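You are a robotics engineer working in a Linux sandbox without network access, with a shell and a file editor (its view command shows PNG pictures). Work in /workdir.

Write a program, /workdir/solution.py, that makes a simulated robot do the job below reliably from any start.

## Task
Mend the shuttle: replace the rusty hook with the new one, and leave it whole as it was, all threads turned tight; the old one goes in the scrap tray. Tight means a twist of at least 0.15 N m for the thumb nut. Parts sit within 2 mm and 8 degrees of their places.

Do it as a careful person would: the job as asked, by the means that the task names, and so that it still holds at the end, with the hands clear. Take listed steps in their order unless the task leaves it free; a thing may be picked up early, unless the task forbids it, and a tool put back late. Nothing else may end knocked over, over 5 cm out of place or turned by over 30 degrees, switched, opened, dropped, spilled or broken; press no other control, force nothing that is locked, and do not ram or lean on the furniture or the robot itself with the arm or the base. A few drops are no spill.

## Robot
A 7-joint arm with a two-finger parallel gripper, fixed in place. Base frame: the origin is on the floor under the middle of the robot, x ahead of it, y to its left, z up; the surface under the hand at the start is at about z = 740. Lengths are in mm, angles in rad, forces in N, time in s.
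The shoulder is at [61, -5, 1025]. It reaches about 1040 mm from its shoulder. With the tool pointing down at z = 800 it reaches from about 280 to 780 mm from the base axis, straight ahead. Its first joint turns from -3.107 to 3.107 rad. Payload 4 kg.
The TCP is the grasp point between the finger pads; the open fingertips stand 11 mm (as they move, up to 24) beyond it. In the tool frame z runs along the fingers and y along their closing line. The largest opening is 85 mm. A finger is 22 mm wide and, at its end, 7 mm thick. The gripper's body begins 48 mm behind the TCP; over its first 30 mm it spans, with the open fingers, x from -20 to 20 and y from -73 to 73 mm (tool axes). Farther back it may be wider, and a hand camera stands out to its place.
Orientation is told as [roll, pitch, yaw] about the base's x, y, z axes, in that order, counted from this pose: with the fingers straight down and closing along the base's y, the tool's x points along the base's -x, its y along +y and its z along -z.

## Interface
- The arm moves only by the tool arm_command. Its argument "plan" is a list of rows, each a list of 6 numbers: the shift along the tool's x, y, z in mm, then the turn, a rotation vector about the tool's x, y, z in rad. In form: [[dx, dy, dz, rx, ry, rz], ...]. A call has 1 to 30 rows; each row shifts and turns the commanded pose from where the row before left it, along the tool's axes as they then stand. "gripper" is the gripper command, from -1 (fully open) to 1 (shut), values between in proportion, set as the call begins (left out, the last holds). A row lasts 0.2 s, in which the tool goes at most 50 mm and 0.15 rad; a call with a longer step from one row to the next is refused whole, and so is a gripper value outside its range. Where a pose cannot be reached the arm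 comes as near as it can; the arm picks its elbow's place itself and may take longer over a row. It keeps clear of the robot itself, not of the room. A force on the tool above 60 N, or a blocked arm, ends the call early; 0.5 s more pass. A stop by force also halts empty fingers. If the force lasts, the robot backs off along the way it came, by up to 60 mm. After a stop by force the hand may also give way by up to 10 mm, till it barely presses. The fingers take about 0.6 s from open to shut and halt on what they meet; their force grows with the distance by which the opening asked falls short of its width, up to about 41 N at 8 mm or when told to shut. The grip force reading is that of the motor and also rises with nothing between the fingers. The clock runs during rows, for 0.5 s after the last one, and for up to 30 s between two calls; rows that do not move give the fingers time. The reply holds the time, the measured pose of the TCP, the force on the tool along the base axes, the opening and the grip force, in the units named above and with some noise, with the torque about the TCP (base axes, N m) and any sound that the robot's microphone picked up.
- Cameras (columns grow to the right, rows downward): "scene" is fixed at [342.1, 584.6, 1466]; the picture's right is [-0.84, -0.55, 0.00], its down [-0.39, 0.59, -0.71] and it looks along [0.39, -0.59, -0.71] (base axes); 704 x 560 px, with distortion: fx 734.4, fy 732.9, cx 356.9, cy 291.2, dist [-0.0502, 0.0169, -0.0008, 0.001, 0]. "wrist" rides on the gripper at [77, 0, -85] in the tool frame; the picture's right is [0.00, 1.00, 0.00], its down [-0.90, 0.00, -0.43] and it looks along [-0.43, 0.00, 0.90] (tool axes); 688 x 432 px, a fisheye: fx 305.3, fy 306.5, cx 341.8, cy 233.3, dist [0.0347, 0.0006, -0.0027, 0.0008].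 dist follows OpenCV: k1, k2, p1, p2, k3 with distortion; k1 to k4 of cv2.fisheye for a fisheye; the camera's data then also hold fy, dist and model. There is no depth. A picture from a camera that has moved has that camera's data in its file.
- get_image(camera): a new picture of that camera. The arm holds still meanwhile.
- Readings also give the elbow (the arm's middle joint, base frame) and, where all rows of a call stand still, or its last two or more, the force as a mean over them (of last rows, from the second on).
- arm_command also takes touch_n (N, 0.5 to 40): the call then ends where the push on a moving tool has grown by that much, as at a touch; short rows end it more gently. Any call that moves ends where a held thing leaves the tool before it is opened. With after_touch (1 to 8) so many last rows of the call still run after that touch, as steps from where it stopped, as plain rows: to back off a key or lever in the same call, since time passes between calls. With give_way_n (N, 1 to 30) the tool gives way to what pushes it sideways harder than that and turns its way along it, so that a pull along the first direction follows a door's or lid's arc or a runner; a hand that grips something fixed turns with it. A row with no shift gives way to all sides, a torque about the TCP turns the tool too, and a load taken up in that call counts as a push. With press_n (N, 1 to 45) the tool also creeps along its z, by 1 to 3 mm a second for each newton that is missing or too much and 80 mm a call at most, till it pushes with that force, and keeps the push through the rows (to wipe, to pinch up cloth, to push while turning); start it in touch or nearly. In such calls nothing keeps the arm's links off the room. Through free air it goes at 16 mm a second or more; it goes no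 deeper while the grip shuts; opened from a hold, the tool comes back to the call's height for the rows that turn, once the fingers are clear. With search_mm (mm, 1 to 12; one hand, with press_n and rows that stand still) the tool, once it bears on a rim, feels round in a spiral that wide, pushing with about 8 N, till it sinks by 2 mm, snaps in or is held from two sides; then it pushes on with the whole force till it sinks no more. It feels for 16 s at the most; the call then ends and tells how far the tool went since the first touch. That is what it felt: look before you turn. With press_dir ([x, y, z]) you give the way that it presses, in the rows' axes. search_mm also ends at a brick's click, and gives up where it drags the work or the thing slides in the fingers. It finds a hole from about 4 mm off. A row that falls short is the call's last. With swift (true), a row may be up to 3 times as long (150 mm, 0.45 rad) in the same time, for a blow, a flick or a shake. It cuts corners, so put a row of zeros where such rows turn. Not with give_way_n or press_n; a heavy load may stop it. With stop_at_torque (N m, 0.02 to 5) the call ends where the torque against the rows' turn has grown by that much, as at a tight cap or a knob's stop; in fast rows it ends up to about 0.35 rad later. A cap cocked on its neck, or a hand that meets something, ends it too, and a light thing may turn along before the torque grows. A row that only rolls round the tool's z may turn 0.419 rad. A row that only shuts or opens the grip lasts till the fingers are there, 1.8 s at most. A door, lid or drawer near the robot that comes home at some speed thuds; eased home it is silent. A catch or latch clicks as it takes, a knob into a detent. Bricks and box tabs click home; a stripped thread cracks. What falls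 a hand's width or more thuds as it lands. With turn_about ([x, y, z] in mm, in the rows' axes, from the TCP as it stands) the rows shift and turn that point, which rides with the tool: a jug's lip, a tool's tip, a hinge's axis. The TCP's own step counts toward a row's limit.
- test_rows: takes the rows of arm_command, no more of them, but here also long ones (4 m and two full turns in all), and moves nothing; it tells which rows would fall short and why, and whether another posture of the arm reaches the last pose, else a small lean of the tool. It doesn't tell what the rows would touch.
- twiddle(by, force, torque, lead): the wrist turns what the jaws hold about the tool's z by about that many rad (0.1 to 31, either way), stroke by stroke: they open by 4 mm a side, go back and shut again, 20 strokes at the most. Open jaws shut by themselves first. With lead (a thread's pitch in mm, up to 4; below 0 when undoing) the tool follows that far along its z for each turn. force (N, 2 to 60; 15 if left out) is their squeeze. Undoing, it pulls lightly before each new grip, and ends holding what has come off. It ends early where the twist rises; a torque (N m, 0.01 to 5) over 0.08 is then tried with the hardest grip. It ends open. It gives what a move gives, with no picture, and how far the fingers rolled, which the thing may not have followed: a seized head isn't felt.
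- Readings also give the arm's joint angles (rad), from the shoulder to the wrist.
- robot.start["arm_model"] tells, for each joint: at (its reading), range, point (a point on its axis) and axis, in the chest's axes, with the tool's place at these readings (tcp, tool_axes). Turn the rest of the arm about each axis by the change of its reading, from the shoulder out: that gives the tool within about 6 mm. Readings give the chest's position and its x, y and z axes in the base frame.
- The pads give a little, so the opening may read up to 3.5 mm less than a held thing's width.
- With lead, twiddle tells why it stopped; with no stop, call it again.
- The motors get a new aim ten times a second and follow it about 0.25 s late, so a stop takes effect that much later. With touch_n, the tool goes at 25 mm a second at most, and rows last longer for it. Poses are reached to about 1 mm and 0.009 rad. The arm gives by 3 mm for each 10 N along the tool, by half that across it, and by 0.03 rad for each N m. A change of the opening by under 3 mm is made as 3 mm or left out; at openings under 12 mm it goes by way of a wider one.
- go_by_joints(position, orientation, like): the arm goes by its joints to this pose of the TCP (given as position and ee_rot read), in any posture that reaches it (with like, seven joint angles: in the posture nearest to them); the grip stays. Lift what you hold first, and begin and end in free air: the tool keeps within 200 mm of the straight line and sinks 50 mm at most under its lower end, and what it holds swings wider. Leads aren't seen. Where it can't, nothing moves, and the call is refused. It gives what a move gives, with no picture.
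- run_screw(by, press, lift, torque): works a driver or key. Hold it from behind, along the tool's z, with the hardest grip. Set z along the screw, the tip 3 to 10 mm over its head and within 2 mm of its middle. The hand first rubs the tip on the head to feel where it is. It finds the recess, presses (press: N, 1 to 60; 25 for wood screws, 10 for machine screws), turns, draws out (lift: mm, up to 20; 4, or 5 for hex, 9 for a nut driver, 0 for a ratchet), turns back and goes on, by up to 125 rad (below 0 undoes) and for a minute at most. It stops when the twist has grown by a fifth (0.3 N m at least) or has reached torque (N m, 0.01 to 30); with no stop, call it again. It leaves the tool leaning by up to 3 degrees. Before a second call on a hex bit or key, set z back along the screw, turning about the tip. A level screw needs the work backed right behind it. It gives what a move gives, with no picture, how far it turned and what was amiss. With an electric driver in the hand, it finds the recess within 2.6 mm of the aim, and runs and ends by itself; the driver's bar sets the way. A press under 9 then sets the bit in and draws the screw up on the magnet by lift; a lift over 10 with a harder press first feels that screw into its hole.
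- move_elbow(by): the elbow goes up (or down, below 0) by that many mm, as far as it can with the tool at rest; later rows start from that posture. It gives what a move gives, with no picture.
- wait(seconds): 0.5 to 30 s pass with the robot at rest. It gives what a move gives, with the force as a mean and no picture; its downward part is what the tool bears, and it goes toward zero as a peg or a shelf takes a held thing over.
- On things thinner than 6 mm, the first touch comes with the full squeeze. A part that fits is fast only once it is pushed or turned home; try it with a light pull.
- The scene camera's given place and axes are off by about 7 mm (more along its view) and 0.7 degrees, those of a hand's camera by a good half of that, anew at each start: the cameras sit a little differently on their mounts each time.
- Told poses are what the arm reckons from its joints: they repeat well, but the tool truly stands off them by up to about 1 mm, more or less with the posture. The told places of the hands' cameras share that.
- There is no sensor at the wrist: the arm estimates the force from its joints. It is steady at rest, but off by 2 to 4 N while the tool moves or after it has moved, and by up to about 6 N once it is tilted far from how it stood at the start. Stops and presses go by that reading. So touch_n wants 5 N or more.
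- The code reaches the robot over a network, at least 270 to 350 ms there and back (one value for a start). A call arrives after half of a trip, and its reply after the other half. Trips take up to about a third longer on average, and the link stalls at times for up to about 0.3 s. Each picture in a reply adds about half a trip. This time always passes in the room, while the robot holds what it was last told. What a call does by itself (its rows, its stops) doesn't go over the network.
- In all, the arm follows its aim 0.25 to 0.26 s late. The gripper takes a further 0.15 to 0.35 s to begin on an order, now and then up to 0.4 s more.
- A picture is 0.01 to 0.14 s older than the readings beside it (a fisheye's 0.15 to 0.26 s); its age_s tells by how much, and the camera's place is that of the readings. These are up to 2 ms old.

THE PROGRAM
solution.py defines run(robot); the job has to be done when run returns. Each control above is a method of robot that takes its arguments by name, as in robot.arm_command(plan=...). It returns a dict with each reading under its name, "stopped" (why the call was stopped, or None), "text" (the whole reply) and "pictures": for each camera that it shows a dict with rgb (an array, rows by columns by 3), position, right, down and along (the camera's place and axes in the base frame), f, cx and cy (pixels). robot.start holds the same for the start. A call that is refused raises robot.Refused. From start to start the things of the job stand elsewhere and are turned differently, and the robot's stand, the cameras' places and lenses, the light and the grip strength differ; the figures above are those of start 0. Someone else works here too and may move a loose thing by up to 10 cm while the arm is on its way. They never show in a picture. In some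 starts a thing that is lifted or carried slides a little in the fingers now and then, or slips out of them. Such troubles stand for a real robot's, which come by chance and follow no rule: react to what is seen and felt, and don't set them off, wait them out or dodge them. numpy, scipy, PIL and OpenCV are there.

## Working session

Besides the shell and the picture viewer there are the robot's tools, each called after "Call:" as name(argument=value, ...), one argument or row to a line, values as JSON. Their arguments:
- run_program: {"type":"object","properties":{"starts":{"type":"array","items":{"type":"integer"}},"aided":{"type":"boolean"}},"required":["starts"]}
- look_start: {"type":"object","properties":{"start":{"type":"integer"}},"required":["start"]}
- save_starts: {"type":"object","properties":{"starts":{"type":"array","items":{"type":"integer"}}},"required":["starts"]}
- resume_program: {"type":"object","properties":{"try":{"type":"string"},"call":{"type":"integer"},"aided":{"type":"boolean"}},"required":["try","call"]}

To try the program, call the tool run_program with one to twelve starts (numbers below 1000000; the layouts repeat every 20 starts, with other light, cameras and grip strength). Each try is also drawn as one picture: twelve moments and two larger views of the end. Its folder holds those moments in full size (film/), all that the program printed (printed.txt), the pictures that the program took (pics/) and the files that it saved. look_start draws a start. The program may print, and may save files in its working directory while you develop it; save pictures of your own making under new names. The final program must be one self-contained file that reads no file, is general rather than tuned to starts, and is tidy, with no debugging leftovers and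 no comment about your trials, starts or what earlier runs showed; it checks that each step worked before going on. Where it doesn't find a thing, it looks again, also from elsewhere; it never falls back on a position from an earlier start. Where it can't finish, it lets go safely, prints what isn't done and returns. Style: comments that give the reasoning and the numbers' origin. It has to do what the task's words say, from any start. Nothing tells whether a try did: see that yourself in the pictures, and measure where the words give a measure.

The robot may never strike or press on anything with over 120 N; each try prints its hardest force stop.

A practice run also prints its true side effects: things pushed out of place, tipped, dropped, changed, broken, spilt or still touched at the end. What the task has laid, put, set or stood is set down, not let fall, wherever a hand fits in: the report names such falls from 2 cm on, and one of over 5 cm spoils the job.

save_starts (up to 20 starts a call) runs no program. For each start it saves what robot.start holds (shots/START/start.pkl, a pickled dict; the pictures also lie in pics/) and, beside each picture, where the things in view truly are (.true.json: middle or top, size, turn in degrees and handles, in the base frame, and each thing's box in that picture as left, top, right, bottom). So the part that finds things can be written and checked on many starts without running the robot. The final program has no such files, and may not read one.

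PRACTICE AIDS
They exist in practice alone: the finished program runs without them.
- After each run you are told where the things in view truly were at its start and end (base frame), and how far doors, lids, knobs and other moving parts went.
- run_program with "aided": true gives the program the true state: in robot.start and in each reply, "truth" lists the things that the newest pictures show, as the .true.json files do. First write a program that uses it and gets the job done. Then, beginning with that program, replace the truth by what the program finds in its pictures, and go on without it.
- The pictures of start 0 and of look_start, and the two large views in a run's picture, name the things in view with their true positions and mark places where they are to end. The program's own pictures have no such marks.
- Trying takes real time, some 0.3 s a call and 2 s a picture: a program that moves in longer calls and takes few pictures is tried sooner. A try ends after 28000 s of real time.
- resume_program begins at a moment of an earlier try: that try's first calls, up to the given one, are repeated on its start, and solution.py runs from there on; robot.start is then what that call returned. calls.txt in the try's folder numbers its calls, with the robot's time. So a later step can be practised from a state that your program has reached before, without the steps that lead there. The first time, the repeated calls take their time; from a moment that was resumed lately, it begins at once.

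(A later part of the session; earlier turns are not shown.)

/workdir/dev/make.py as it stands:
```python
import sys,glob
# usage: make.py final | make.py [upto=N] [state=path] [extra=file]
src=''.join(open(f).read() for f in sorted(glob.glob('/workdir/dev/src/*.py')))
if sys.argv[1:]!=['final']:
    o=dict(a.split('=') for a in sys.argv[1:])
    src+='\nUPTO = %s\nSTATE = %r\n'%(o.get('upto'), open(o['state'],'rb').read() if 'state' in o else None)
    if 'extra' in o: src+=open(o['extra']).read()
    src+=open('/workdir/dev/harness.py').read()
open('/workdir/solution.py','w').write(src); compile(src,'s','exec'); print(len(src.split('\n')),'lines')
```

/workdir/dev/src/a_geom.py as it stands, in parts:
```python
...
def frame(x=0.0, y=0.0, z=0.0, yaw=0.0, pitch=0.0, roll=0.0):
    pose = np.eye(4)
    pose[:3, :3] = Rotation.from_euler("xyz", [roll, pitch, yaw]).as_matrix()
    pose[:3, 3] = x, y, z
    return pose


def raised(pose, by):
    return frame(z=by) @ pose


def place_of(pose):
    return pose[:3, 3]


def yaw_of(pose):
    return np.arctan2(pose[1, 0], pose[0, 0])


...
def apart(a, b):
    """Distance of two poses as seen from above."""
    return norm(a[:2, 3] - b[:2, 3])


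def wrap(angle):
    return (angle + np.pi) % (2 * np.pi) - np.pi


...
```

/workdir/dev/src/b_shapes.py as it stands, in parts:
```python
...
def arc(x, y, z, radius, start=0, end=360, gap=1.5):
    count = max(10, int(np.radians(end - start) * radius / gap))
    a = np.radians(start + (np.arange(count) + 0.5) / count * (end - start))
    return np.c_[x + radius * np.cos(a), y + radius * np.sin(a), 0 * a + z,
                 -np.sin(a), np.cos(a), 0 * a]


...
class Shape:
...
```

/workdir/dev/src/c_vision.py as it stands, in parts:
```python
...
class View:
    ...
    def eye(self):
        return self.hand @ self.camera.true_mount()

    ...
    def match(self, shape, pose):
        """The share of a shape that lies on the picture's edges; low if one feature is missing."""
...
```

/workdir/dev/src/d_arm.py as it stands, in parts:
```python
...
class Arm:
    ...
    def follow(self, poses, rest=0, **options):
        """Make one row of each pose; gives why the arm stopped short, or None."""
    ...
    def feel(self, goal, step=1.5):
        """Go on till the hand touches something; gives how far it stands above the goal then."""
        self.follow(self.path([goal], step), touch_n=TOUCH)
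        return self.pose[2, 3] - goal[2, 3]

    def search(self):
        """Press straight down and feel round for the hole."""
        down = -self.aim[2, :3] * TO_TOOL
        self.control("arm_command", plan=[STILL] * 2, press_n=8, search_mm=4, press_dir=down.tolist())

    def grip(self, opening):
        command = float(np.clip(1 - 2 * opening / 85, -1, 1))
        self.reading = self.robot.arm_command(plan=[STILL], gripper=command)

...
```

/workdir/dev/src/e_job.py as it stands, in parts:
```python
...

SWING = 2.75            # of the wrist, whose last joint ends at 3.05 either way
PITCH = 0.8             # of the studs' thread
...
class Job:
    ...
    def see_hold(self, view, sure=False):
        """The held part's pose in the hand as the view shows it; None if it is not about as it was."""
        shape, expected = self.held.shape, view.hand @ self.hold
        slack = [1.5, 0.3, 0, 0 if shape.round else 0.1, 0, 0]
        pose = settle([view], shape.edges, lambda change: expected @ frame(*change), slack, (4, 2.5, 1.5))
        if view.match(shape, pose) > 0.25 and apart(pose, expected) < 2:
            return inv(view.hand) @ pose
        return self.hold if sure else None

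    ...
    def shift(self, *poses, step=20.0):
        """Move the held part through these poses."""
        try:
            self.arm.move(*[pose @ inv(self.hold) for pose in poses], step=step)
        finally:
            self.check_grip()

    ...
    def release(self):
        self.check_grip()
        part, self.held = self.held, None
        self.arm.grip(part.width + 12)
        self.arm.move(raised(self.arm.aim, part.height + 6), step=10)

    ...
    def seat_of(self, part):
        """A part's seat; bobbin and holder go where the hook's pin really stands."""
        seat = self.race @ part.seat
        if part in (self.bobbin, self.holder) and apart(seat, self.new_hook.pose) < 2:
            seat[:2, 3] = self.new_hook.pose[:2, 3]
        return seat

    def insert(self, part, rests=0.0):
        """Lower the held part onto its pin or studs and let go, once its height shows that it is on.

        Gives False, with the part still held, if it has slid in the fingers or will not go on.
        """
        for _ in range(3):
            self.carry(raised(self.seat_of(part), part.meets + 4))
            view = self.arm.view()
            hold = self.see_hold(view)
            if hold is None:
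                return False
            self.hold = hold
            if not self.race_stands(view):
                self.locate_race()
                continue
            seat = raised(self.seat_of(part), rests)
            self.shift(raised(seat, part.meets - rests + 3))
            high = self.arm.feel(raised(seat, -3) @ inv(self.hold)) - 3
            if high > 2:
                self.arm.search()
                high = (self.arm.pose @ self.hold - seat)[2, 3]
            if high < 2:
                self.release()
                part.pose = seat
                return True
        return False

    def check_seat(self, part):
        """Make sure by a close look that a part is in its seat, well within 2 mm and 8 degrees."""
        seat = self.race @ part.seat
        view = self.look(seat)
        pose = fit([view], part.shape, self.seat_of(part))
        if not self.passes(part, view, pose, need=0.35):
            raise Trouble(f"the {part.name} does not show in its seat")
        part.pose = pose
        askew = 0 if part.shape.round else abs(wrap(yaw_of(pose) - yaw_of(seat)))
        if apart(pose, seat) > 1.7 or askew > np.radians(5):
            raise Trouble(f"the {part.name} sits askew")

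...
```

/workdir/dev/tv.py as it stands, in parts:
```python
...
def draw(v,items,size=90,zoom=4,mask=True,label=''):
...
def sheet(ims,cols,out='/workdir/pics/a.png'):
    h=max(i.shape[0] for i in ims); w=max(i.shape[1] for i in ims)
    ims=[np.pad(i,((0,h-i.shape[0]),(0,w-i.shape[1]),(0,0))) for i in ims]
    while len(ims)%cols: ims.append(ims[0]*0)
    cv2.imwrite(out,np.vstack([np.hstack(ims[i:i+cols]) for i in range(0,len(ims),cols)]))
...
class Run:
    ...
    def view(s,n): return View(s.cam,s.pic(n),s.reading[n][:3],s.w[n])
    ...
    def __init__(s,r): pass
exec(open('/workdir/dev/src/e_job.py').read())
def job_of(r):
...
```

```bash
cd /workdir; for r in runs/018_*; do grep -H "EXP drop\|EXP cannot\|EXP natural" $r/log.txt | sed -e 's/runs.018_start//' -e 's/.log.txt:EXP//' -e 's/array//' | cut -c1-150; done | grep -v ", [0-4])$" | grep -v ", [0-4]\.[0-9])$"; grep -h "EXP view" runs/018_start41/log.txt | head -8
```

```text
41 drop bobbin holder at [-70.07 -27.87] way [1 0] -> (([-140.64,  -26.43,   -5.42]), -102.0, 180)
41 drop thumb nut at [-4.23 71.54] way [ 0 -1] -> (([-4.64, 84.57,  8.58]), -156.0, 42)
41 drop thumb nut at [  0.86 -65.31] way [ 0 -1] -> (([  17.36, -130.43,    8.58]), 97.0, 41)
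41 drop race cover at [-29.19  10.42] way [1 0] -> (([-50.64,   8.57,  22.58]), -90.0, 37)
41 drop bobbin at [-51.54   8.79] way [1 0] -> (([-115.64,    9.57,   -7.42]), -110.0, 180)
41 drop rusty hook at [26.07 10.21] way [-1  0] -> (([65.36,  9.57, 14.58]), -101.0, 27)
41 drop new hook at [51.75  6.97] way [-1  0] -> (([78.36, -2.43, 14.58]), -94.0, 27)
42 drop bobbin holder at [-67.38 -24.89] way [1 0] -> (([-154.87,    6.95,   -4.52]), -117.0, 180)
42 drop thumb nut at [-3.1  81.83] way [0 1] -> (([ -1.87, 109.95,   7.48]), 146.0, 180)
42 cannot take thumb nut the thumb nut could not be gripped
42 drop race cover at [-45.6   -4.13] way [1 0] -> (([-58.87,  -3.05,  18.48]), -90.0, 22)
42 cannot take bobbin not seen
42 cannot take rusty hook not seen
42 drop new hook at [61.78  7.05] way [1 0] -> (([86.13,  9.95,  6.48]), -82.0, 148)
44 drop bobbin holder at [-69.36 -35.51] way [1 0] -> (([-155.24,  -37.13,   -4.82]), -89.0, 180)
44 drop thumb nut at [ 0.85 80.09] way [0 1] -> (([ -0.24, 100.87,   7.18]), 161.0, 180)
44 drop thumb nut at [ -3.94 -70.14] way [0 1] -> (([ -3.24, -84.13,   9.18]), -158.0, 42)
44 cannot take race cover the race cover could not be gripped
44 drop new hook at [ 39.92 -11.51] way [1 0] -> (([ 39.76, -10.13,  32.18]), -99.0, 41)
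45 drop bobbin holder at [-68.58 -36.13] way [1 0] -> (([-57.06, -34.89,  11.28]), -89.0, 9)
45 drop thumb nut at [  4.55 -63.13] way [ 0 -1] -> (([  19.94, -163.89,   12.28]), -103.0, 90)
45 drop race cover at [-75.09  -1.68] way [-1  0] -> (([-97.06,   0.11,   5.28]), -110.0, 22)
45 drop bobbin at [-53.83  -5.89] way [1 0] -> (([-60.06, -15.89,  11.28]), -102.0, 53)
45 drop rusty hook at [67.51 -0.13] way [1 0] -> (([61.94,  0.11, 16.28]), -90.0, 31)
45 drop new hook at [61.37  1.57] way [-1  0] -> (([76.94,  3.11, 19.28]), -85.0, 63)
47 drop bobbin holder at [-26.3  -26.87] way [1 0] -> (([-27.95, -27.82,  30.18]), -86.0, 30)
47 drop thumb nut at [-7.6  69.54] way [ 0 -1] -> (([-6.95, 84.18,  9.18]), -159.0, 42)
47 drop thumb nut at [  7.63 -67.95] way [ 0 -1] -> (([  82.05, -140.82,    7.18]), 14.0, 180)
47 cannot take race cover the race cover could not be gripped
47 cannot take bobbin the bobbin could not be gripped
47 drop rusty hook at [-43.96  -3.57] way [1 0] -> (([-77.95,  -5.82,  15.18]), -152.0, 27)
47 natural the new hook slipped from the fingers
47 drop new hook at [28.73 10.42] way [-1  0] -> (([60.05, 11.18, 17.18]), -115.0, 34)
49 drop bobbin holder at [-51.51 -14.99] way [1 0] -> (([-111.07,  -17.21,   -4.82]), -85.0, 180)
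49 drop thumb nut at [-1.67 69.07] way [ 0 -1] -> (([  1.93, 123.79,   7.18]), 160.0, 180)
49 drop thumb nut at [  6.2 -68.2] way [ 0 -1] -> (([  56.93, -146.21,    7.18]), 156.0, 180)
49 drop race cover at [-29.9    7.91] way [1 0] -> (([-61.07,   6.79,  18.18]), -91.0, 21)
49 drop bobbin at [-57.29 -10.33] way [-1  0] -> (([-326.07, -426.21,   -2.82]), -121.0, 90)
49 drop rusty hook at [56.14  0.27] way [1 0] -> (([62.93, -0.21, 16.18]), -90.0, 30)
49 drop new hook at [69.03 -0.83] way [-1  0] -> (([82.93, -0.21, 14.18]), -90.0, 21)
51 drop bobbin holder at [-57.58 -34.43] way [1 0] -> (([-56.56, -34.57,  11.68]), -90.0, 9)
51 drop thumb nut at [ 5.17 72.24] way [ 0 -1] -> (([ 6.44, 88.43, 12.68]), 180.0, 90)
51 drop thumb nut at [ -7.16 -64.25] way [0 1] -> (([ -7.56, -85.57,   9.68]), -152.0, 26)
51 cannot take race cover the race cover could not be gripped
51 drop rusty hook at [-40.04   3.63] way [1 0] -> (([-61.56,  12.43,  26.68]), -100.0, 41)
51 drop new hook at [58.76 -3.  ] way [1 0] -> (([83.44, -1.57,  6.68]), -88.0, 148)
52 drop bobbin holder at [-67.87 -24.31] way [-1  0] -> (([-130.  ,  -51.14,   -4.42]), -76.0, 180)
52 drop thumb nut at [-0.7  69.83] way [ 0 -1] -> (([-0.  , 84.86,  9.58]), -158.0, 41)
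52 drop thumb nut at [  1.11 -68.61] way [ 0 -1] -> (([  16.  , -131.14,    9.58]), -142.0, 43)
52 drop race cover at [-42.78   6.14] way [1 0] -> (([-51.  ,   7.86,  23.58]), -90.0, 37)
52 drop bobbin at [-56.29   2.33] way [1 0] -> (([-183.  ,    9.86,   -6.42]), 31.0, 180)
52 drop rusty hook at [-60.56   0.8 ] way [-1  0] -> (([-63.  ,   5.86,  22.58]), -96.0, 39)
52 drop new hook at [36.97  9.08] way [-1  0] -> (([83.  , 13.86,  6.58]), -74.0, 148)
EXP view bobbin holder 55 ([467.0, -71.0, 748.0], -102.0, 180)
EXP view bobbin holder 57 ([467.0, -71.0, 748.0], -102.0, 180)
EXP view bobbin holder 59 ([467.0, -71.0, 748.0], -102.0, 180)
EXP view bobbin holder 61 ([467.0, -71.0, 748.0], -102.0, 180)
EXP view bobbin holder 63 ([467.0, -71.0, 748.0], -102.0, 180)
EXP view bobbin holder 65 ([467.0, -71.0, 748.0], -102.0, 180)
EXP view thumb nut 126 ([603.0, 40.0, 762.0], -156.0, 42)
EXP view thumb nut 128 ([603.0, 40.0, 762.0], -156.0, 42)
```

```bash
cd /workdir; cat > dev/cases.py <<'EOF'
exec(open('/workdir/dev/tv.py').read())
import ast
def cases():
    out=[]
    for R in sorted(glob.glob('/workdir/runs/018_*')):
        r=Run(R); cur=None
        for l in r.log:
            m=re.match(r'EXP view (.*) (\d+) (\(.*\)|None)',l)
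            if l.startswith('EXP drop'): cur=None
            if m and m[3]!='None':
                if cur is None: cur=dict(run=r,name=m[1],calls=[],truth=ast.literal_eval(m[3])); out.append(cur)
                cur['calls'].append(int(m[2]))
    return out
CASES=cases()
EOF
cat > /tmp/s.py <<'EOF'
exec(open('/workdir/dev/cases.py').read())
ims=[]
for i,c in enumerate(CASES):
    print(i,c['run'].start,c['name'],c['truth'],c['calls'][0])
for i in (0,4,8,10,17,13): pass
sel=[i for i,c in enumerate(CASES) if c['truth'][2]>80]
sel=[sel[k] for k in (0,1,3,4)]+[i for i,c in enumerate(CASES) if c['truth'][2]==90][:1]
for i in sel:
    c=CASES[i]
    for n in c['calls']:
        v=c['run'].view(n); T=frame(*c['truth'][0]); d=norm(place_of(v.eye())-place_of(T))
        size=int(60*305/d)
        ims.append(draw(v,[(Shape([arc(0,0,0,0.1)],0,0,range(1)),T)],size,220/size,False,'%d %s'%(i,c['truth'][2])))
sheet(ims,6)
EOF
python3 /tmp/s.py
```

```text
0 41 bobbin holder ([467.0, -71.0, 748.0], -102.0, 180) 55
1 41 thumb nut ([603.0, 40.0, 762.0], -156.0, 42) 126
2 41 thumb nut ([625.0, -175.0, 762.0], 97.0, 41) 212
3 41 race cover ([557.0, -36.0, 776.0], -90.0, 37) 240
4 41 bobbin ([492.0, -35.0, 746.0], -110.0, 180) 268
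5 41 rusty hook ([673.0, -35.0, 768.0], -101.0, 27) 311
6 41 new hook ([686.0, -47.0, 768.0], -94.0, 27) 339
7 42 bobbin holder ([503.0, 162.0, 748.0], -117.0, 180) 69
8 42 thumb nut ([656.0, 265.0, 760.0], 146.0, 180) 140
9 42 race cover ([599.0, 152.0, 771.0], -90.0, 22) 268
10 42 new hook ([744.0, 165.0, 759.0], -82.0, 148) 340
11 44 bobbin holder ([502.0, -32.0, 748.0], -89.0, 180) 40
12 44 thumb nut ([657.0, 106.0, 760.0], 161.0, 180) 111
13 44 thumb nut ([654.0, -79.0, 762.0], -158.0, 42) 182
14 44 new hook ([697.0, -5.0, 785.0], -99.0, 41) 406
15 45 bobbin holder ([551.0, 70.0, 764.0], -89.0, 9) 40
16 45 thumb nut ([628.0, -59.0, 765.0], -103.0, 90) 215
17 45 race cover ([511.0, 105.0, 758.0], -110.0, 22) 243
18 45 bobbin ([548.0, 89.0, 764.0], -102.0, 53) 271
19 45 rusty hook ([670.0, 105.0, 769.0], -90.0, 31) 299
20 45 new hook ([685.0, 108.0, 772.0], -85.0, 63) 327
21 47 bobbin holder ([580.0, -73.0, 783.0], -86.0, 30) 40
22 47 thumb nut ([601.0, 39.0, 762.0], -159.0, 42) 111
23 47 thumb nut ([690.0, -186.0, 760.0], 14.0, 180) 197
24 47 rusty hook ([530.0, -51.0, 768.0], -152.0, 27) 369
25 47 new hook ([668.0, -34.0, 770.0], -115.0, 34) 426
26 49 bobbin holder ([497.0, 38.0, 748.0], -85.0, 180) 40
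27 49 thumb nut ([610.0, 179.0, 760.0], 160.0, 180) 111
28 49 thumb nut ([665.0, -91.0, 760.0], 156.0, 180) 231
29 49 race cover ([547.0, 62.0, 771.0], -91.0, 21) 259
30 49 bobbin ([282.0, -371.0, 750.0], -121.0, 90) 317
31 49 rusty hook ([671.0, 55.0, 769.0], -90.0, 30) 347
32 49 new hook ([691.0, 55.0, 767.0], -90.0, 21) 375
33 51 bobbin holder ([601.0, -30.0, 764.0], -90.0, 9) 40
34 51 thumb nut ([664.0, 93.0, 765.0], 180.0, 90) 141
35 51 thumb nut ([650.0, -81.0, 762.0], -152.0, 26) 212
36 51 rusty hook ([596.0, 17.0, 779.0], -100.0, 41) 404
37 51 new hook ([741.0, 3.0, 759.0], -88.0, 148) 447
38 52 bobbin holder ([478.0, 4.0, 748.0], -76.0, 180) 40
39 52 thumb nut ([608.0, 140.0, 762.0], -158.0, 41) 111
40 52 thumb nut ([624.0, -76.0, 762.0], -142.0, 43) 182
41 52 race cover ([557.0, 63.0, 776.0], -90.0, 37) 210
42 52 bobbin ([425.0, 65.0, 746.0], 31.0, 180) 265
43 52 rusty hook ([545.0, 61.0, 775.0], -96.0, 39) 293
44 52 new hook ([691.0, 69.0, 759.0], -74.0, 148) 321
```

View /workdir/pics/a.png

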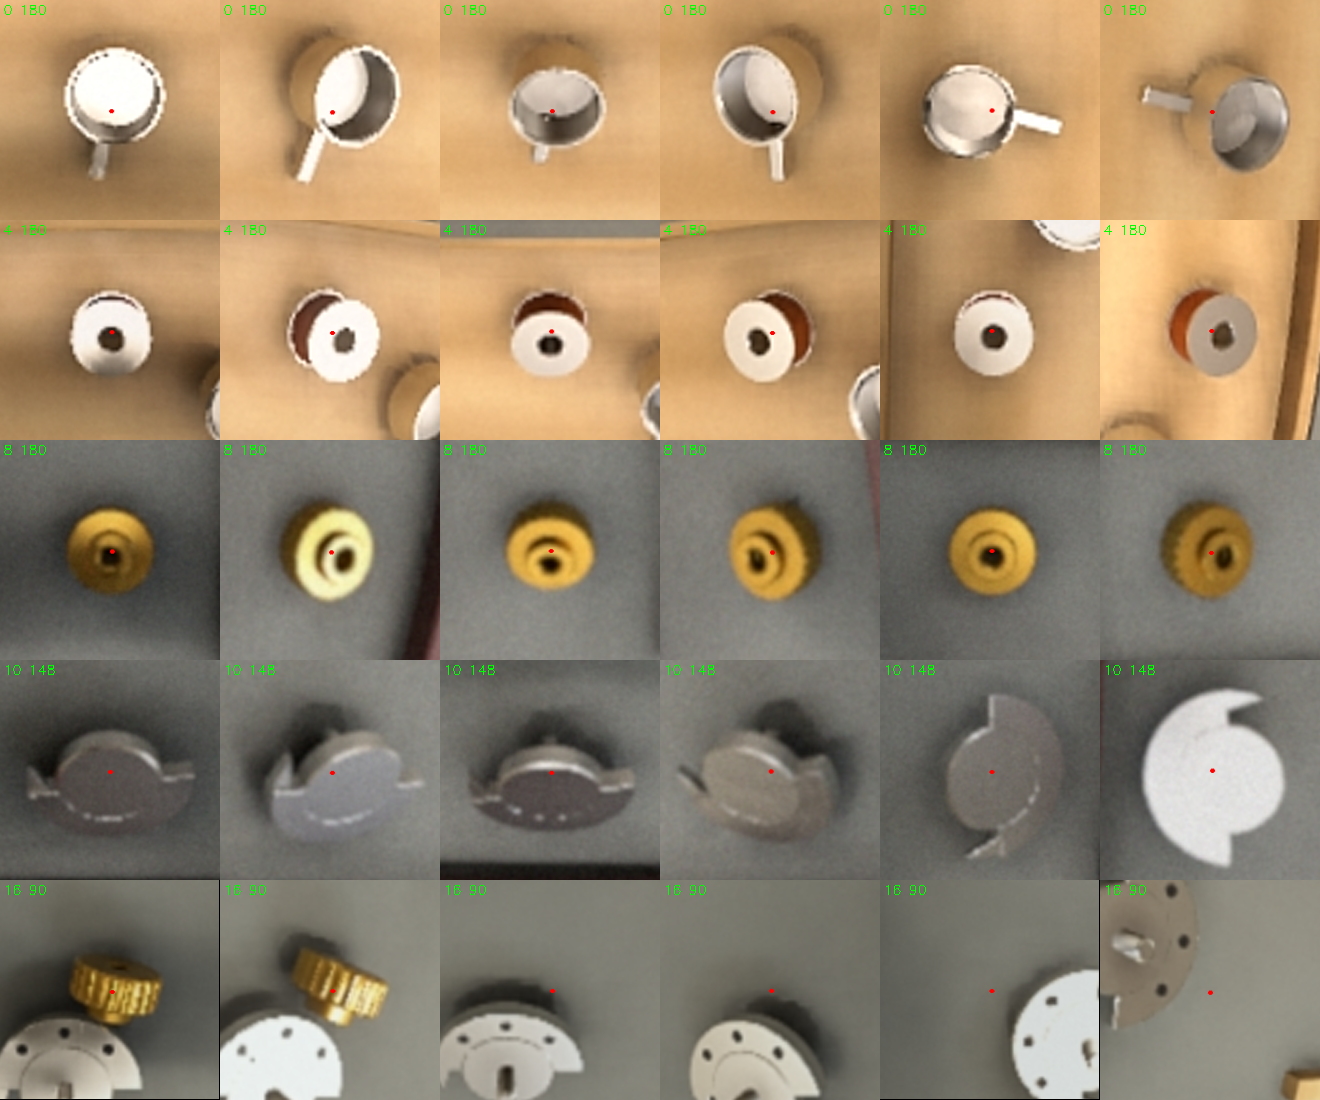

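```bash
cd /workdir; python3 - <<'EOF'
import re
p='dev/src/e_job.py'; s=open(p).read()
old=s[s.index("            seat = raised(self.seat_of(part), rests)\n"):s.index("    def check_seat")]
new='''            seat = raised(self.seat_of(part), rests)
            for x, y in PECKS:
                goal = frame(x, y) @ seat
                over = raised(goal, part.meets - rests + 2)
                self.shift(raised(over, 0), over, step=10)
                if self.arm.feel(raised(goal, -3) @ inv(self.hold)) < 3 + 2:
                    self.release()
                    part.pose = goal
                    return True
                self.arm.follow([raised(self.arm.aim, over[2, 3] - (self.arm.pose @ self.hold)[2, 3])])
            break
        return False

'''
new=new.replace("self.shift(raised(over, 0), over, step=10)","self.shift(over)")
s=s.replace(old,new)
s=s.replace("SWING = 2.75 ","""# The bores have about 0.5 mm of play. Misses are felt for on a sunflower's spiral, out to 1.5 mm.
PECKS = [0.4 * np.sqrt(k) * np.array([np.cos(2.4 * k), np.sin(2.4 * k)]) for k in range(15)]

SWING = 2.75 """)
s=s.replace('''        if view.match(shape, pose) > 0.25 and apart(pose, expected) < 2:
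            return inv(view.hand) @ pose
''','''        shift, turn = (2, 0.2) if sure else (0.6, 0.035)
        if (view.match(shape, pose) > 0.25 and apart(pose, expected) < shift
                and abs(wrap(yaw_of(pose) - yaw_of(expected))) < turn):
            return inv(view.hand) @ pose
''')
open(p,'w').write(s)
p='dev/src/d_arm.py'; s=open(p).read()
s=s.replace(s[s.index("    def search(self):"):s.index("    def grip(self")],"")
open(p,'w').write(s)
EOF
python3 dev/make.py
```

```text
1124 lines
```

Call:
run_program(
  starts=[34,35],
  aided=true,
)

```text
start 34: the program ran to its end; ended at 939 s after 408 calls; force stops 0; side effects: none; picture: runs/019_start34/film.png
truly, at the start (base frame, mm): new hook middle [554.0, -95.0, 770.0], turned -90.0 degrees; race cover middle [558.0, 55.0, 792.0], turned -90.0 degrees; bobbin holder middle [565.0, 55.0, 793.0], turned -90.0 degrees; thumb nut middle [558.0, 105.0, 797.0], turned -90.0 degrees; thumb nut middle [558.0, 5.0, 797.0], turned -90.0 degrees; rusty hook middle [562.0, 55.0, 788.0], turned -90.0 degrees; scrap top [560.0, 280.0, 757.0], turned -90.0 degrees; scrap tray middle [560.0, 280.0, 764.0], turned -90.0 degrees; shuttle race middle [558.0, 55.0, 776.0], turned -90.0 degrees; shuttle repair board middle [620.0, 55.0, 750.0], turned -90.0 degrees
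truly, at the end (base frame, mm): new hook middle [561.0, 55.0, 788.0], turned -90.0 degrees; race cover middle [558.0, 55.0, 792.0], turned -90.0 degrees; bobbin holder middle [564.0, 55.0, 793.0], turned -90.0 degrees; thumb nut middle [557.0, 105.0, 797.0], turned -173.0 degrees; thumb nut middle [557.0, 5.0, 797.0], turned 179.0 degrees; rusty hook middle [553.0, 275.0, 766.0], turned -90.0 degrees; scrap top [560.0, 280.0, 757.0], turned -90.0 degrees; scrap tray middle [560.0, 280.0, 764.0], turned -90.0 degrees; shuttle race middle [557.0, 55.0, 776.0], turned -90.0 degrees; shuttle repair board middle [620.0, 55.0, 750.0], turned -90.0 degrees
The shuttle is mended.

start 35: the program ran to its end; ended at 994 s after 408 calls; force stops 0; side effects: none; picture: runs/019_start35/film.png
truly, at the start (base frame, mm): new hook middle [654.0, -195.0, 770.0], turned -90.0 degrees; race cover middle [658.0, -45.0, 792.0], turned -90.0 degrees; bobbin holder middle [665.0, -45.0, 793.0], turned -90.0 degrees; thumb nut middle [658.0, 5.0, 797.0], turned -90.0 degrees; thumb nut middle [658.0, -95.0, 797.0], turned -90.0 degrees; rusty hook middle [662.0, -45.0, 788.0], turned -90.0 degrees; scrap top [660.0, 180.0, 757.0], turned -90.0 degrees; scrap tray middle [660.0, 180.0, 764.0], turned -90.0 degrees; shuttle race middle [658.0, -45.0, 776.0], turned -90.0 degrees
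truly, at the end (base frame, mm): new hook middle [662.0, -45.0, 788.0], turned -90.0 degrees; race cover middle [658.0, -45.0, 792.0], turned -90.0 degrees; bobbin holder middle [665.0, -44.0, 793.0], turned -89.0 degrees; thumb nut middle [658.0, 6.0, 797.0], turned 180.0 degrees; thumb nut middle [658.0, -94.0, 797.0], turned -178.0 degrees; rusty hook middle [651.0, 177.0, 766.0], turned -89.0 degrees; scrap top [660.0, 180.0, 757.0], turned -90.0 degrees; scrap tray middle [660.0, 180.0, 764.0], turned -90.0 degrees; shuttle race middle [658.0, -44.0, 776.0], turned -90.0 degrees; shuttle repair board middle [720.0, -45.0, 750.0], turned -90.0 degrees
The shuttle is mended.
```

Call:
run_program(
  starts=[36,37,38,39,40,43,46,48,50,53,54,55],
  aided=true,
)

```text
start 36: the program ran to its end; ended at 951 s after 411 calls; force stops 0; side effects: none; picture: runs/020_start36/film.png
truly, at the start (base frame, mm): new hook middle [604.0, -145.0, 770.0], turned -90.0 degrees; race cover middle [608.0, 5.0, 792.0], turned -90.0 degrees; bobbin holder middle [615.0, 5.0, 793.0], turned -90.0 degrees; thumb nut middle [608.0, 55.0, 797.0], turned -90.0 degrees; thumb nut middle [608.0, -45.0, 797.0], turned -90.0 degrees; rusty hook middle [612.0, 5.0, 788.0], turned -90.0 degrees; scrap top [610.0, 230.0, 757.0], turned -90.0 degrees; shuttle race middle [608.0, 5.0, 776.0], turned -90.0 degrees
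truly, at the end (base frame, mm): new hook middle [611.0, 5.0, 788.0], turned -90.0 degrees; race cover middle [608.0, 5.0, 792.0], turned -90.0 degrees; bobbin holder middle [614.0, 5.0, 793.0], turned -90.0 degrees; thumb nut middle [608.0, 55.0, 797.0], turned 176.0 degrees; thumb nut middle [608.0, -45.0, 797.0], turned -171.0 degrees; rusty hook middle [603.0, 226.0, 766.0], turned -90.0 degrees; scrap top [610.0, 230.0, 757.0], turned -90.0 degrees; scrap tray middle [610.0, 230.0, 764.0], turned -90.0 degrees; shuttle race middle [608.0, 5.0, 776.0], turned -90.0 degrees; shuttle repair board middle [670.0, 5.0, 750.0], turned -90.0 degrees
The shuttle is mended.

start 37: the program ran to its end; ended at 937 s after 412 calls; force stops 0; side effects: none; picture: runs/020_start37/film.png
truly, at the start (base frame, mm): new hook middle [604.0, -95.0, 770.0], turned -90.0 degrees; race cover middle [608.0, 55.0, 792.0], turned -90.0 degrees; bobbin holder middle [615.0, 55.0, 793.0], turned -90.0 degrees; thumb nut middle [608.0, 105.0, 797.0], turned -90.0 degrees; thumb nut middle [608.0, 5.0, 797.0], turned -90.0 degrees; rusty hook middle [612.0, 55.0, 788.0], turned -90.0 degrees; scrap top [610.0, 280.0, 757.0], turned -90.0 degrees; shuttle race middle [608.0, 55.0, 776.0], turned -90.0 degrees; shuttle repair board middle [670.0, 55.0, 750.0], turned -90.0 degrees
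truly, at the end (base frame, mm): new hook middle [612.0, 55.0, 788.0], turned -90.0 degrees; race cover middle [608.0, 55.0, 792.0], turned -90.0 degrees; bobbin holder middle [615.0, 55.0, 793.0], turned -88.0 degrees; thumb nut middle [608.0, 105.0, 797.0], turned 176.0 degrees; thumb nut middle [608.0, 5.0, 797.0], turned -171.0 degrees; rusty hook middle [603.0, 275.0, 766.0], turned -90.0 degrees; scrap top [610.0, 280.0, 757.0], turned -90.0 degrees; scrap tray middle [610.0, 280.0, 764.0], turned -90.0 degrees; shuttle race middle [608.0, 55.0, 776.0], turned -90.0 degrees; shuttle repair board middle [670.0, 55.0, 750.0], turned -90.0 degrees
The shuttle is mended.

start 38: the program ran to its end; ended at 989 s after 430 calls; force stops 0; side effects: none; picture: runs/020_start38/film.png
truly, at the start (base frame, mm): new hook middle [604.0, -145.0, 770.0], turned -90.0 degrees; race cover middle [608.0, 5.0, 792.0], turned -90.0 degrees; bobbin holder middle [615.0, 5.0, 793.0], turned -90.0 degrees; thumb nut middle [608.0, 55.0, 797.0], turned -90.0 degrees; thumb nut middle [608.0, -45.0, 797.0], turned -90.0 degrees; rusty hook middle [612.0, 5.0, 788.0], turned -90.0 degrees; scrap top [610.0, 230.0, 757.0], turned -90.0 degrees; shuttle race middle [608.0, 5.0, 776.0], turned -90.0 degrees; shuttle repair board middle [670.0, 5.0, 750.0], turned -90.0 degrees; scrap tray middle [610.0, 230.0, 764.0], turned -90.0 degrees
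truly, at the end (base frame, mm): new hook middle [612.0, 5.0, 788.0], turned -90.0 degrees; race cover middle [608.0, 5.0, 792.0], turned -90.0 degrees; bobbin holder middle [615.0, 5.0, 794.0], turned -91.0 degrees; thumb nut middle [608.0, 55.0, 797.0], turned -176.0 degrees; thumb nut middle [608.0, -45.0, 797.0], turned -174.0 degrees; rusty hook middle [602.0, 226.0, 766.0], turned -90.0 degrees; scrap top [610.0, 230.0, 757.0], turned -90.0 degrees; scrap tray middle [610.0, 230.0, 764.0], turned -90.0 degrees; shuttle race middle [608.0, 5.0, 776.0], turned -90.0 degrees; shuttle repair board middle [670.0, 5.0, 750.0], turned -90.0 degrees
Trying again: the new hook slipped from the fingers.
The shuttle is mended.

start 39: the program ran to its end; ended at 986 s after 408 calls; force stops 0; side effects: none; picture: runs/020_start39/film.png
truly, at the start (base frame, mm): new hook middle [604.0, -145.0, 770.0], turned -90.0 degrees; race cover middle [608.0, 5.0, 792.0], turned -90.0 degrees; bobbin holder middle [615.0, 5.0, 793.0], turned -90.0 degrees; thumb nut middle [608.0, 55.0, 797.0], turned -90.0 degrees; thumb nut middle [608.0, -45.0, 797.0], turned -90.0 degrees; rusty hook middle [612.0, 5.0, 788.0], turned -90.0 degrees; scrap top [610.0, 230.0, 757.0], turned -90.0 degrees; shuttle race middle [608.0, 5.0, 776.0], turned -90.0 degrees; shuttle repair board middle [670.0, 5.0, 750.0], turned -90.0 degrees; scrap tray middle [610.0, 230.0, 764.0], turned -90.0 degrees; shuttle leaflet middle [930.0, 5.0, 873.0], turned -90.0 degrees
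truly, at the end (base frame, mm): new hook middle [613.0, 6.0, 788.0], turned -90.0 degrees; race cover middle [609.0, 5.0, 792.0], turned -90.0 degrees; bobbin holder middle [616.0, 6.0, 793.0], turned -89.0 degrees; thumb nut middle [609.0, 55.0, 797.0], turned 178.0 degrees; thumb nut middle [609.0, -45.0, 797.0], turned -171.0 degrees; rusty hook middle [604.0, 225.0, 766.0], turned -90.0 degrees; scrap top [611.0, 230.0, 757.0], turned -90.0 degrees; scrap tray middle [611.0, 230.0, 764.0], turned -90.0 degrees; shuttle race middle [609.0, 5.0, 776.0], turned -90.0 degrees; shuttle repair board middle [670.0, 5.0, 750.0], turned -90.0 degrees
The shuttle is mended.

start 40: the program ran to its end; ended at 1001 s after 408 calls; force stops 0; side effects: none; picture: runs/020_start40/film.png
truly, at the start (base frame, mm): new hook middle [704.0, -95.0, 770.0], turned -90.0 degrees; race cover middle [708.0, 55.0, 792.0], turned -90.0 degrees; bobbin holder middle [715.0, 55.0, 793.0], turned -90.0 degrees; thumb nut middle [708.0, 105.0, 797.0], turned -90.0 degrees; thumb nut middle [708.0, 5.0, 797.0], turned -90.0 degrees; rusty hook middle [712.0, 55.0, 788.0], turned -90.0 degrees; scrap top [710.0, 280.0, 757.0], turned -90.0 degrees; shuttle race middle [708.0, 55.0, 776.0], turned -90.0 degrees; scrap tray middle [710.0, 280.0, 764.0], turned -90.0 degrees
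truly, at the end (base frame, mm): new hook middle [712.0, 55.0, 788.0], turned -90.0 degrees; race cover middle [708.0, 55.0, 792.0], turned -90.0 degrees; bobbin holder middle [715.0, 55.0, 793.0], turned -91.0 degrees; thumb nut middle [708.0, 105.0, 797.0], turned -171.0 degrees; thumb nut middle [708.0, 5.0, 797.0], turned -179.0 degrees; rusty hook middle [704.0, 275.0, 766.0], turned -89.0 degrees; scrap top [710.0, 281.0, 757.0], turned -90.0 degrees; scrap tray middle [710.0, 281.0, 764.0], turned -90.0 degrees; shuttle race middle [708.0, 55.0, 776.0], turned -90.0 degrees; shuttle repair board middle [770.0, 55.0, 750.0], turned -90.0 degrees
The shuttle is mended.

start 43: the program ran to its end; ended at 996 s after 411 calls; force stops 0; side effects: none; picture: runs/020_start43/film.png
truly, at the start (base frame, mm): new hook middle [654.0, -95.0, 770.0], turned -90.0 degrees; race cover middle [658.0, 55.0, 792.0], turned -90.0 degrees; bobbin holder middle [665.0, 55.0, 793.0], turned -90.0 degrees; thumb nut middle [658.0, 105.0, 797.0], turned -90.0 degrees; thumb nut middle [658.0, 5.0, 797.0], turned -90.0 degrees; rusty hook middle [662.0, 55.0, 788.0], turned -90.0 degrees; scrap top [660.0, 280.0, 757.0], turned -90.0 degrees; shuttle race middle [658.0, 55.0, 776.0], turned -90.0 degrees; shuttle repair board middle [720.0, 55.0, 750.0], turned -90.0 degrees; scrap tray middle [660.0, 280.0, 764.0], turned -90.0 degrees
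truly, at the end (base frame, mm): new hook middle [662.0, 56.0, 788.0], turned -90.0 degrees; race cover middle [658.0, 55.0, 792.0], turned -90.0 degrees; bobbin holder middle [664.0, 55.0, 793.0], turned -91.0 degrees; thumb nut middle [658.0, 105.0, 797.0], turned -175.0 degrees; thumb nut middle [658.0, 5.0, 797.0], turned -171.0 degrees; rusty hook middle [654.0, 274.0, 766.0], turned -89.0 degrees; scrap top [660.0, 280.0, 757.0], turned -90.0 degrees; scrap tray middle [660.0, 280.0, 764.0], turned -90.0 degrees; shuttle race middle [658.0, 55.0, 776.0], turned -90.0 degrees; shuttle repair board middle [720.0, 55.0, 750.0], turned -90.0 degrees
The shuttle is mended.

start 46: the program ran to its end; ended at 1052 s after 458 calls; force stops 0; side effects: none; picture: runs/020_start46/film.png
truly, at the start (base frame, mm): new hook middle [654.0, -95.0, 770.0], turned -90.0 degrees; race cover middle [658.0, 55.0, 792.0], turned -90.0 degrees; bobbin holder middle [665.0, 55.0, 793.0], turned -90.0 degrees; thumb nut middle [658.0, 105.0, 797.0], turned -90.0 degrees; thumb nut middle [658.0, 5.0, 797.0], turned -90.0 degrees; rusty hook middle [662.0, 55.0, 788.0], turned -90.0 degrees; scrap top [660.0, 280.0, 757.0], turned -90.0 degrees; shuttle race middle [658.0, 55.0, 776.0], turned -90.0 degrees; shuttle repair board middle [720.0, 55.0, 750.0], turned -90.0 degrees; scrap tray middle [660.0, 280.0, 764.0], turned -90.0 degrees
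truly, at the end (base frame, mm): new hook middle [662.0, 55.0, 788.0], turned -90.0 degrees; race cover middle [658.0, 56.0, 792.0], turned -90.0 degrees; bobbin holder middle [665.0, 56.0, 793.0], turned -90.0 degrees; thumb nut middle [658.0, 105.0, 797.0], turned -175.0 degrees; thumb nut middle [658.0, 5.0, 797.0], turned -172.0 degrees; rusty hook middle [656.0, 276.0, 766.0], turned -90.0 degrees; scrap top [660.0, 280.0, 757.0], turned -90.0 degrees; scrap tray middle [660.0, 280.0, 764.0], turned -90.0 degrees; shuttle race middle [658.0, 55.0, 776.0], turned -90.0 degrees; shuttle repair board middle [720.0, 55.0, 750.0], turned -90.0 degrees
Trying again: the rusty hook slipped from the fingers.
Trying again: the new hook slipped from the fingers.
Trying again: the bobbin holder has slid in the fingers or will not go on.
The shuttle is mended.

start 48: the program ran to its end; ended at 1015 s after 435 calls; force stops 0; side effects: none; picture: runs/020_start48/film.png
truly, at the start (base frame, mm): new hook middle [704.0, -45.0, 770.0], turned -90.0 degrees; race cover middle [708.0, 105.0, 792.0], turned -90.0 degrees; bobbin holder middle [715.0, 105.0, 793.0], turned -90.0 degrees; thumb nut middle [708.0, 155.0, 797.0], turned -90.0 degrees; thumb nut middle [708.0, 55.0, 797.0], turned -90.0 degrees; rusty hook middle [712.0, 105.0, 788.0], turned -90.0 degrees; scrap top [710.0, 330.0, 757.0], turned -90.0 degrees
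truly, at the end (base frame, mm): new hook middle [713.0, 105.0, 788.0], turned -89.0 degrees; race cover middle [709.0, 105.0, 792.0], turned -90.0 degrees; bobbin holder middle [716.0, 104.0, 793.0], turned -89.0 degrees; thumb nut middle [708.0, 155.0, 797.0], turned -178.0 degrees; thumb nut middle [708.0, 55.0, 797.0], turned -175.0 degrees; rusty hook middle [704.0, 325.0, 766.0], turned -90.0 degrees; scrap top [710.0, 330.0, 757.0], turned -90.0 degrees; scrap tray middle [710.0, 330.0, 764.0], turned -90.0 degrees; shuttle race middle [708.0, 105.0, 776.0], turned -90.0 degrees; shuttle repair board middle [770.0, 105.0, 750.0], turned -90.0 degrees
Trying again: the bobbin holder has slid in the fingers or will not go on.
The shuttle is mended.

start 50: the program ran to its end; ended at 994 s after 408 calls; force stops 0; side effects: none; picture: runs/020_start50/film.png
truly, at the start (base frame, mm): new hook middle [754.0, -195.0, 770.0], turned -90.0 degrees; race cover middle [758.0, -45.0, 792.0], turned -90.0 degrees; bobbin holder middle [765.0, -45.0, 793.0], turned -90.0 degrees; thumb nut middle [758.0, 5.0, 797.0], turned -90.0 degrees; thumb nut middle [758.0, -95.0, 797.0], turned -90.0 degrees; rusty hook middle [762.0, -45.0, 788.0], turned -90.0 degrees; scrap top [760.0, 180.0, 757.0], turned -90.0 degrees; shuttle race middle [758.0, -45.0, 776.0], turned -90.0 degrees
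truly, at the end (base frame, mm): new hook middle [762.0, -45.0, 788.0], turned -91.0 degrees; race cover middle [758.0, -45.0, 792.0], turned -90.0 degrees; bobbin holder middle [766.0, -45.0, 793.0], turned -89.0 degrees; thumb nut middle [758.0, 5.0, 797.0], turned -176.0 degrees; thumb nut middle [758.0, -95.0, 797.0], turned -176.0 degrees; rusty hook middle [755.0, 176.0, 766.0], turned -88.0 degrees; scrap top [760.0, 180.0, 757.0], turned -90.0 degrees; scrap tray middle [760.0, 180.0, 764.0], turned -90.0 degrees; shuttle race middle [758.0, -45.0, 776.0], turned -90.0 degrees; shuttle repair board middle [820.0, -45.0, 750.0], turned -90.0 degrees
The shuttle is mended.

start 53: the program ran to its end; ended at 994 s after 408 calls; force stops 0; side effects: none; picture: runs/020_start53/film.png
truly, at the start (base frame, mm): new hook middle [704.0, -95.0, 770.0], turned -90.0 degrees; race cover middle [708.0, 55.0, 792.0], turned -90.0 degrees; bobbin holder middle [715.0, 55.0, 793.0], turned -90.0 degrees; thumb nut middle [708.0, 105.0, 797.0], turned -90.0 degrees; thumb nut middle [708.0, 5.0, 797.0], turned -90.0 degrees; rusty hook middle [712.0, 55.0, 788.0], turned -90.0 degrees; scrap top [710.0, 280.0, 757.0], turned -90.0 degrees; shuttle race middle [708.0, 55.0, 776.0], turned -90.0 degrees; shuttle repair board middle [770.0, 55.0, 750.0], turned -90.0 degrees; scrap tray middle [710.0, 280.0, 764.0], turned -90.0 degrees
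truly, at the end (base frame, mm): new hook middle [713.0, 55.0, 788.0], turned -90.0 degrees; race cover middle [708.0, 56.0, 792.0], turned -90.0 degrees; bobbin holder middle [715.0, 56.0, 793.0], turned -88.0 degrees; thumb nut middle [708.0, 105.0, 797.0], turned -176.0 degrees; thumb nut middle [708.0, 5.0, 797.0], turned -178.0 degrees; rusty hook middle [704.0, 276.0, 766.0], turned -90.0 degrees; scrap top [710.0, 281.0, 757.0], turned -90.0 degrees; scrap tray middle [710.0, 281.0, 764.0], turned -90.0 degrees; shuttle race middle [708.0, 55.0, 776.0], turned -90.0 degrees; shuttle repair board middle [770.0, 55.0, 750.0], turned -90.0 degrees
The shuttle is mended.

start 54: the program ran to its end; ended at 982 s after 448 calls; force stops 0; side effects: none; picture: runs/020_start54/film.png
truly, at the start (base frame, mm): new hook middle [554.0, -95.0, 770.0], turned -90.0 degrees; race cover middle [558.0, 55.0, 792.0], turned -90.0 degrees; bobbin holder middle [565.0, 55.0, 793.0], turned -90.0 degrees; thumb nut middle [558.0, 105.0, 797.0], turned -90.0 degrees; thumb nut middle [558.0, 5.0, 797.0], turned -90.0 degrees; rusty hook middle [562.0, 55.0, 788.0], turned -90.0 degrees; scrap top [560.0, 280.0, 757.0], turned -90.0 degrees; scrap tray middle [560.0, 280.0, 764.0], turned -90.0 degrees; shuttle race middle [558.0, 55.0, 776.0], turned -90.0 degrees
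truly, at the end (base frame, mm): new hook middle [562.0, 55.0, 788.0], turned -89.0 degrees; race cover middle [558.0, 56.0, 792.0], turned -90.0 degrees; bobbin holder middle [565.0, 55.0, 793.0], turned -90.0 degrees; thumb nut middle [557.0, 105.0, 797.0], turned -176.0 degrees; thumb nut middle [558.0, 5.0, 797.0], turned 173.0 degrees; rusty hook middle [555.0, 274.0, 766.0], turned -90.0 degrees; scrap top [560.0, 280.0, 757.0], turned -90.0 degrees; scrap tray middle [560.0, 280.0, 764.0], turned -90.0 degrees; shuttle race middle [557.0, 55.0, 776.0], turned -90.0 degrees; shuttle repair board middle [620.0, 55.0, 750.0], turned -90.0 degrees
Trying again: the bobbin holder slipped from the fingers.
Trying again: the thumb nut slipped from the fingers.
The shuttle is mended.

start 55: the program ran to its end; ended at 1009 s after 429 calls; force stops 0; side effects: none; picture: runs/020_start55/film.png
truly, at the start (base frame, mm): new hook middle [654.0, -195.0, 770.0], turned -90.0 degrees; race cover middle [658.0, -45.0, 792.0], turned -90.0 degrees; bobbin holder middle [665.0, -45.0, 793.0], turned -90.0 degrees; thumb nut middle [658.0, 5.0, 797.0], turned -90.0 degrees; thumb nut middle [658.0, -95.0, 797.0], turned -90.0 degrees; rusty hook middle [662.0, -45.0, 788.0], turned -90.0 degrees; scrap top [660.0, 180.0, 757.0], turned -90.0 degrees; shuttle race middle [658.0, -45.0, 776.0], turned -90.0 degrees; scrap tray middle [660.0, 180.0, 764.0], turned -90.0 degrees; shuttle repair board middle [720.0, -45.0, 750.0], turned -90.0 degrees
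truly, at the end (base frame, mm): new hook middle [662.0, -45.0, 788.0], turned -90.0 degrees; race cover middle [658.0, -45.0, 792.0], turned -90.0 degrees; bobbin holder middle [665.0, -45.0, 793.0], turned -91.0 degrees; thumb nut middle [658.0, 5.0, 797.0], turned -179.0 degrees; thumb nut middle [658.0, -95.0, 797.0], turned -177.0 degrees; rusty hook middle [655.0, 177.0, 766.0], turned -90.0 degrees; scrap top [660.0, 180.0, 757.0], turned -90.0 degrees; scrap tray middle [660.0, 180.0, 764.0], turned -90.0 degrees; shuttle race middle [658.0, -45.0, 776.0], turned -90.0 degrees; shuttle repair board middle [720.0, -45.0, 750.0], turned -90.0 degrees
Trying again: the race cover has slid in the fingers or will not go on.
The shuttle is mended.
```

```bash
cd /workdir; for r in 38 46 54; do echo == $r; grep -n -B1 -A9 "left the tool" runs/020_start$r/log.txt | grep -E "left the tool|truth \{'" | cut -c1-330; done; echo; for r in 46 48 55; do grep "see_hold.*= None" runs/020_start$r/log.txt; done; tail -32 runs/020_start38/log.txt | cut -c1-220 | head -24; grep -ho "sound.*" runs/020_*/log.txt | sort | uniq -c
```

```text
== 38
477:      #224  {'plan': 14} t489 (607.00 -12.90 840.30 0.9°) F [0.0, -1.2, -0.3] Mz 0.01 w 0.0 g 33.1 q7 0.23 stopped in row 10: the held thing left the tool; the commanded pose is now the measured one
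483-        truth {'new hook': ([638.0, -43.0, 776.0], -147.0, 0)}
== 46
421:      #202  {'plan': 8, 'touch_n': 6.0} t458 (658.20 56.70 833.40 -0.4°) F [0.5, -1.4, -1.2] Mz -0.01 w 0.0 g 24.9 q7 0.31 stopped in row 7: the held thing left the tool; the commanded pose is now the measured one
428-        truth {'rusty hook': ([661.0, 56.0, 792.0], -88.0, 14)}
518:      #238  {'plan': 14} t518 (657.90 47.00 840.10 1.3°) F [1.0, -0.8, 0.3] Mz -0.03 w 0.0 g 28.0 q7 0.35 stopped in row 10: the held thing left the tool; the commanded pose is now the measured one
524-        truth {'new hook': ([667.0, -43.0, 762.0], -152.0, 0)}
== 54
99:      #35  {'plan': 6} t74 (553.60 175.20 794.70 0.8°) F [1.7, 0.1, 1.3] Mz -0.15 w 14.8 g 0.1 q7 -0.18 stopped in row 6: the held thing left the tool; the commanded pose is now the measured one
108-        truth {'bobbin holder': ([560.0, 176.0, 761.0], -89.0, 0)}
782:      #364  {'plan': 8, 'touch_n': 6.0} t771 (529.90 -147.00 810.90 0.1°) F [0.0, -1.0, -0.2] Mz -0.12 w 12.8 g 0.0 q7 0.14 stopped in row 8: the held thing left the tool; the commanded pose is now the measured one
789-        truth {'thumb nut2': ([528.0, -151.0, 760.0], -154.0, 0)}

   < see_hold(view426) = None was (0.26 0.05 -31.28 1.1°) m=0.41
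   < see_hold(view403) = None was (0.35 -0.08 -31.38 -0.4°) m=0.44
   < see_hold(view265) = None was (-23.02 -0.10 -31.33 -0.2°) m=0.21
      #421  {'plan': 12, 'touch_n': 6.0} t975 (607.90 5.60 816.90 -1.4°) F [0.3, 0.8, 0.6] Mz 0.1 w 24.5 g 34.4 q7 -0.34 stopped in row 12: the force on the tool changed by as much as was asked; the commanded pose now li
   < feel((608.10 5.43 813.00 -1.4°)) = 3.90 
      #422  {'plan': 1, 'gripper': 0.14} t977 (607.90 5.60 816.90 -1.4°) F [0.6, 0.9, -0.3] Mz 0.11 w 36.4 g 0.1 q7 -0.34 
      #423  {'plan': 5} t979 (608.40 5.40 838.70 -1.4°) F [-2.0, 0.5, -1.3] Mz -0.03 w 36.4 g 0.1 q7 -0.32 
  < insert(bobbin holder, rests=0) = True 
      #424  {'plan': 4} t980 (572.50 5.60 840.70 0.0°) F [-0.5, 1.3, -1.4] Mz -0.01 w 36.4 g 0.1 q7 -0.32 
      #425 view w=36.4 hand (572.50 5.60 840.70 0.0°)
        truth {'bobbin holder': ([615.0, 5.0, 794.0], -91.0, 4)}
   < passes(bobbin holder, view425, (606.96 5.47 784.82 -1.2°), need=0.35) = True m=0.72 w=-0.06
  < check_seat(bobbin holder) = None pose (606.96 5.47 784.82 -1.2°) in race (-0.70 0.02 32.00 -1.2°)
 < put_on(bobbin holder) = None 
SAVED state 12 call 425
< persist(put_on, bobbin holder) = None 
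> persist(scrap, rusty hook)
 > scrap(rusty hook)
   > find(scrap tray)
      #426  {'plan': 9} t983 (574.50 230.50 880.90 -0.1°) F [-1.4, -1.6, 0.3] Mz 0.0 w 36.4 g 0.1 q7 -0.67 
      #427 view w=36.4 hand (574.50 230.50 880.90 0.0°)
        truth {}
    < passes(scrap tray, view427, (609.87 230.30 752.82 0.0°), need=0.40) = True m=0.90 w=0.64
   < find(scrap tray) = view427 pose (609.87 230.30 752.82 0.0°) in race (2.43 224.84 -0.00 -0.1°)
   > find(rusty hook)
      #428  {'plan': 4} t986 (562.50 226.30 840.60 0.0°) F [1.2, 1.1, -3.0] Mz 0.17 w 36.4 g 0.1 q7 -0.69 
      #429 view w=36.4 hand (562.50 226.30 840.60 0.0°)
```

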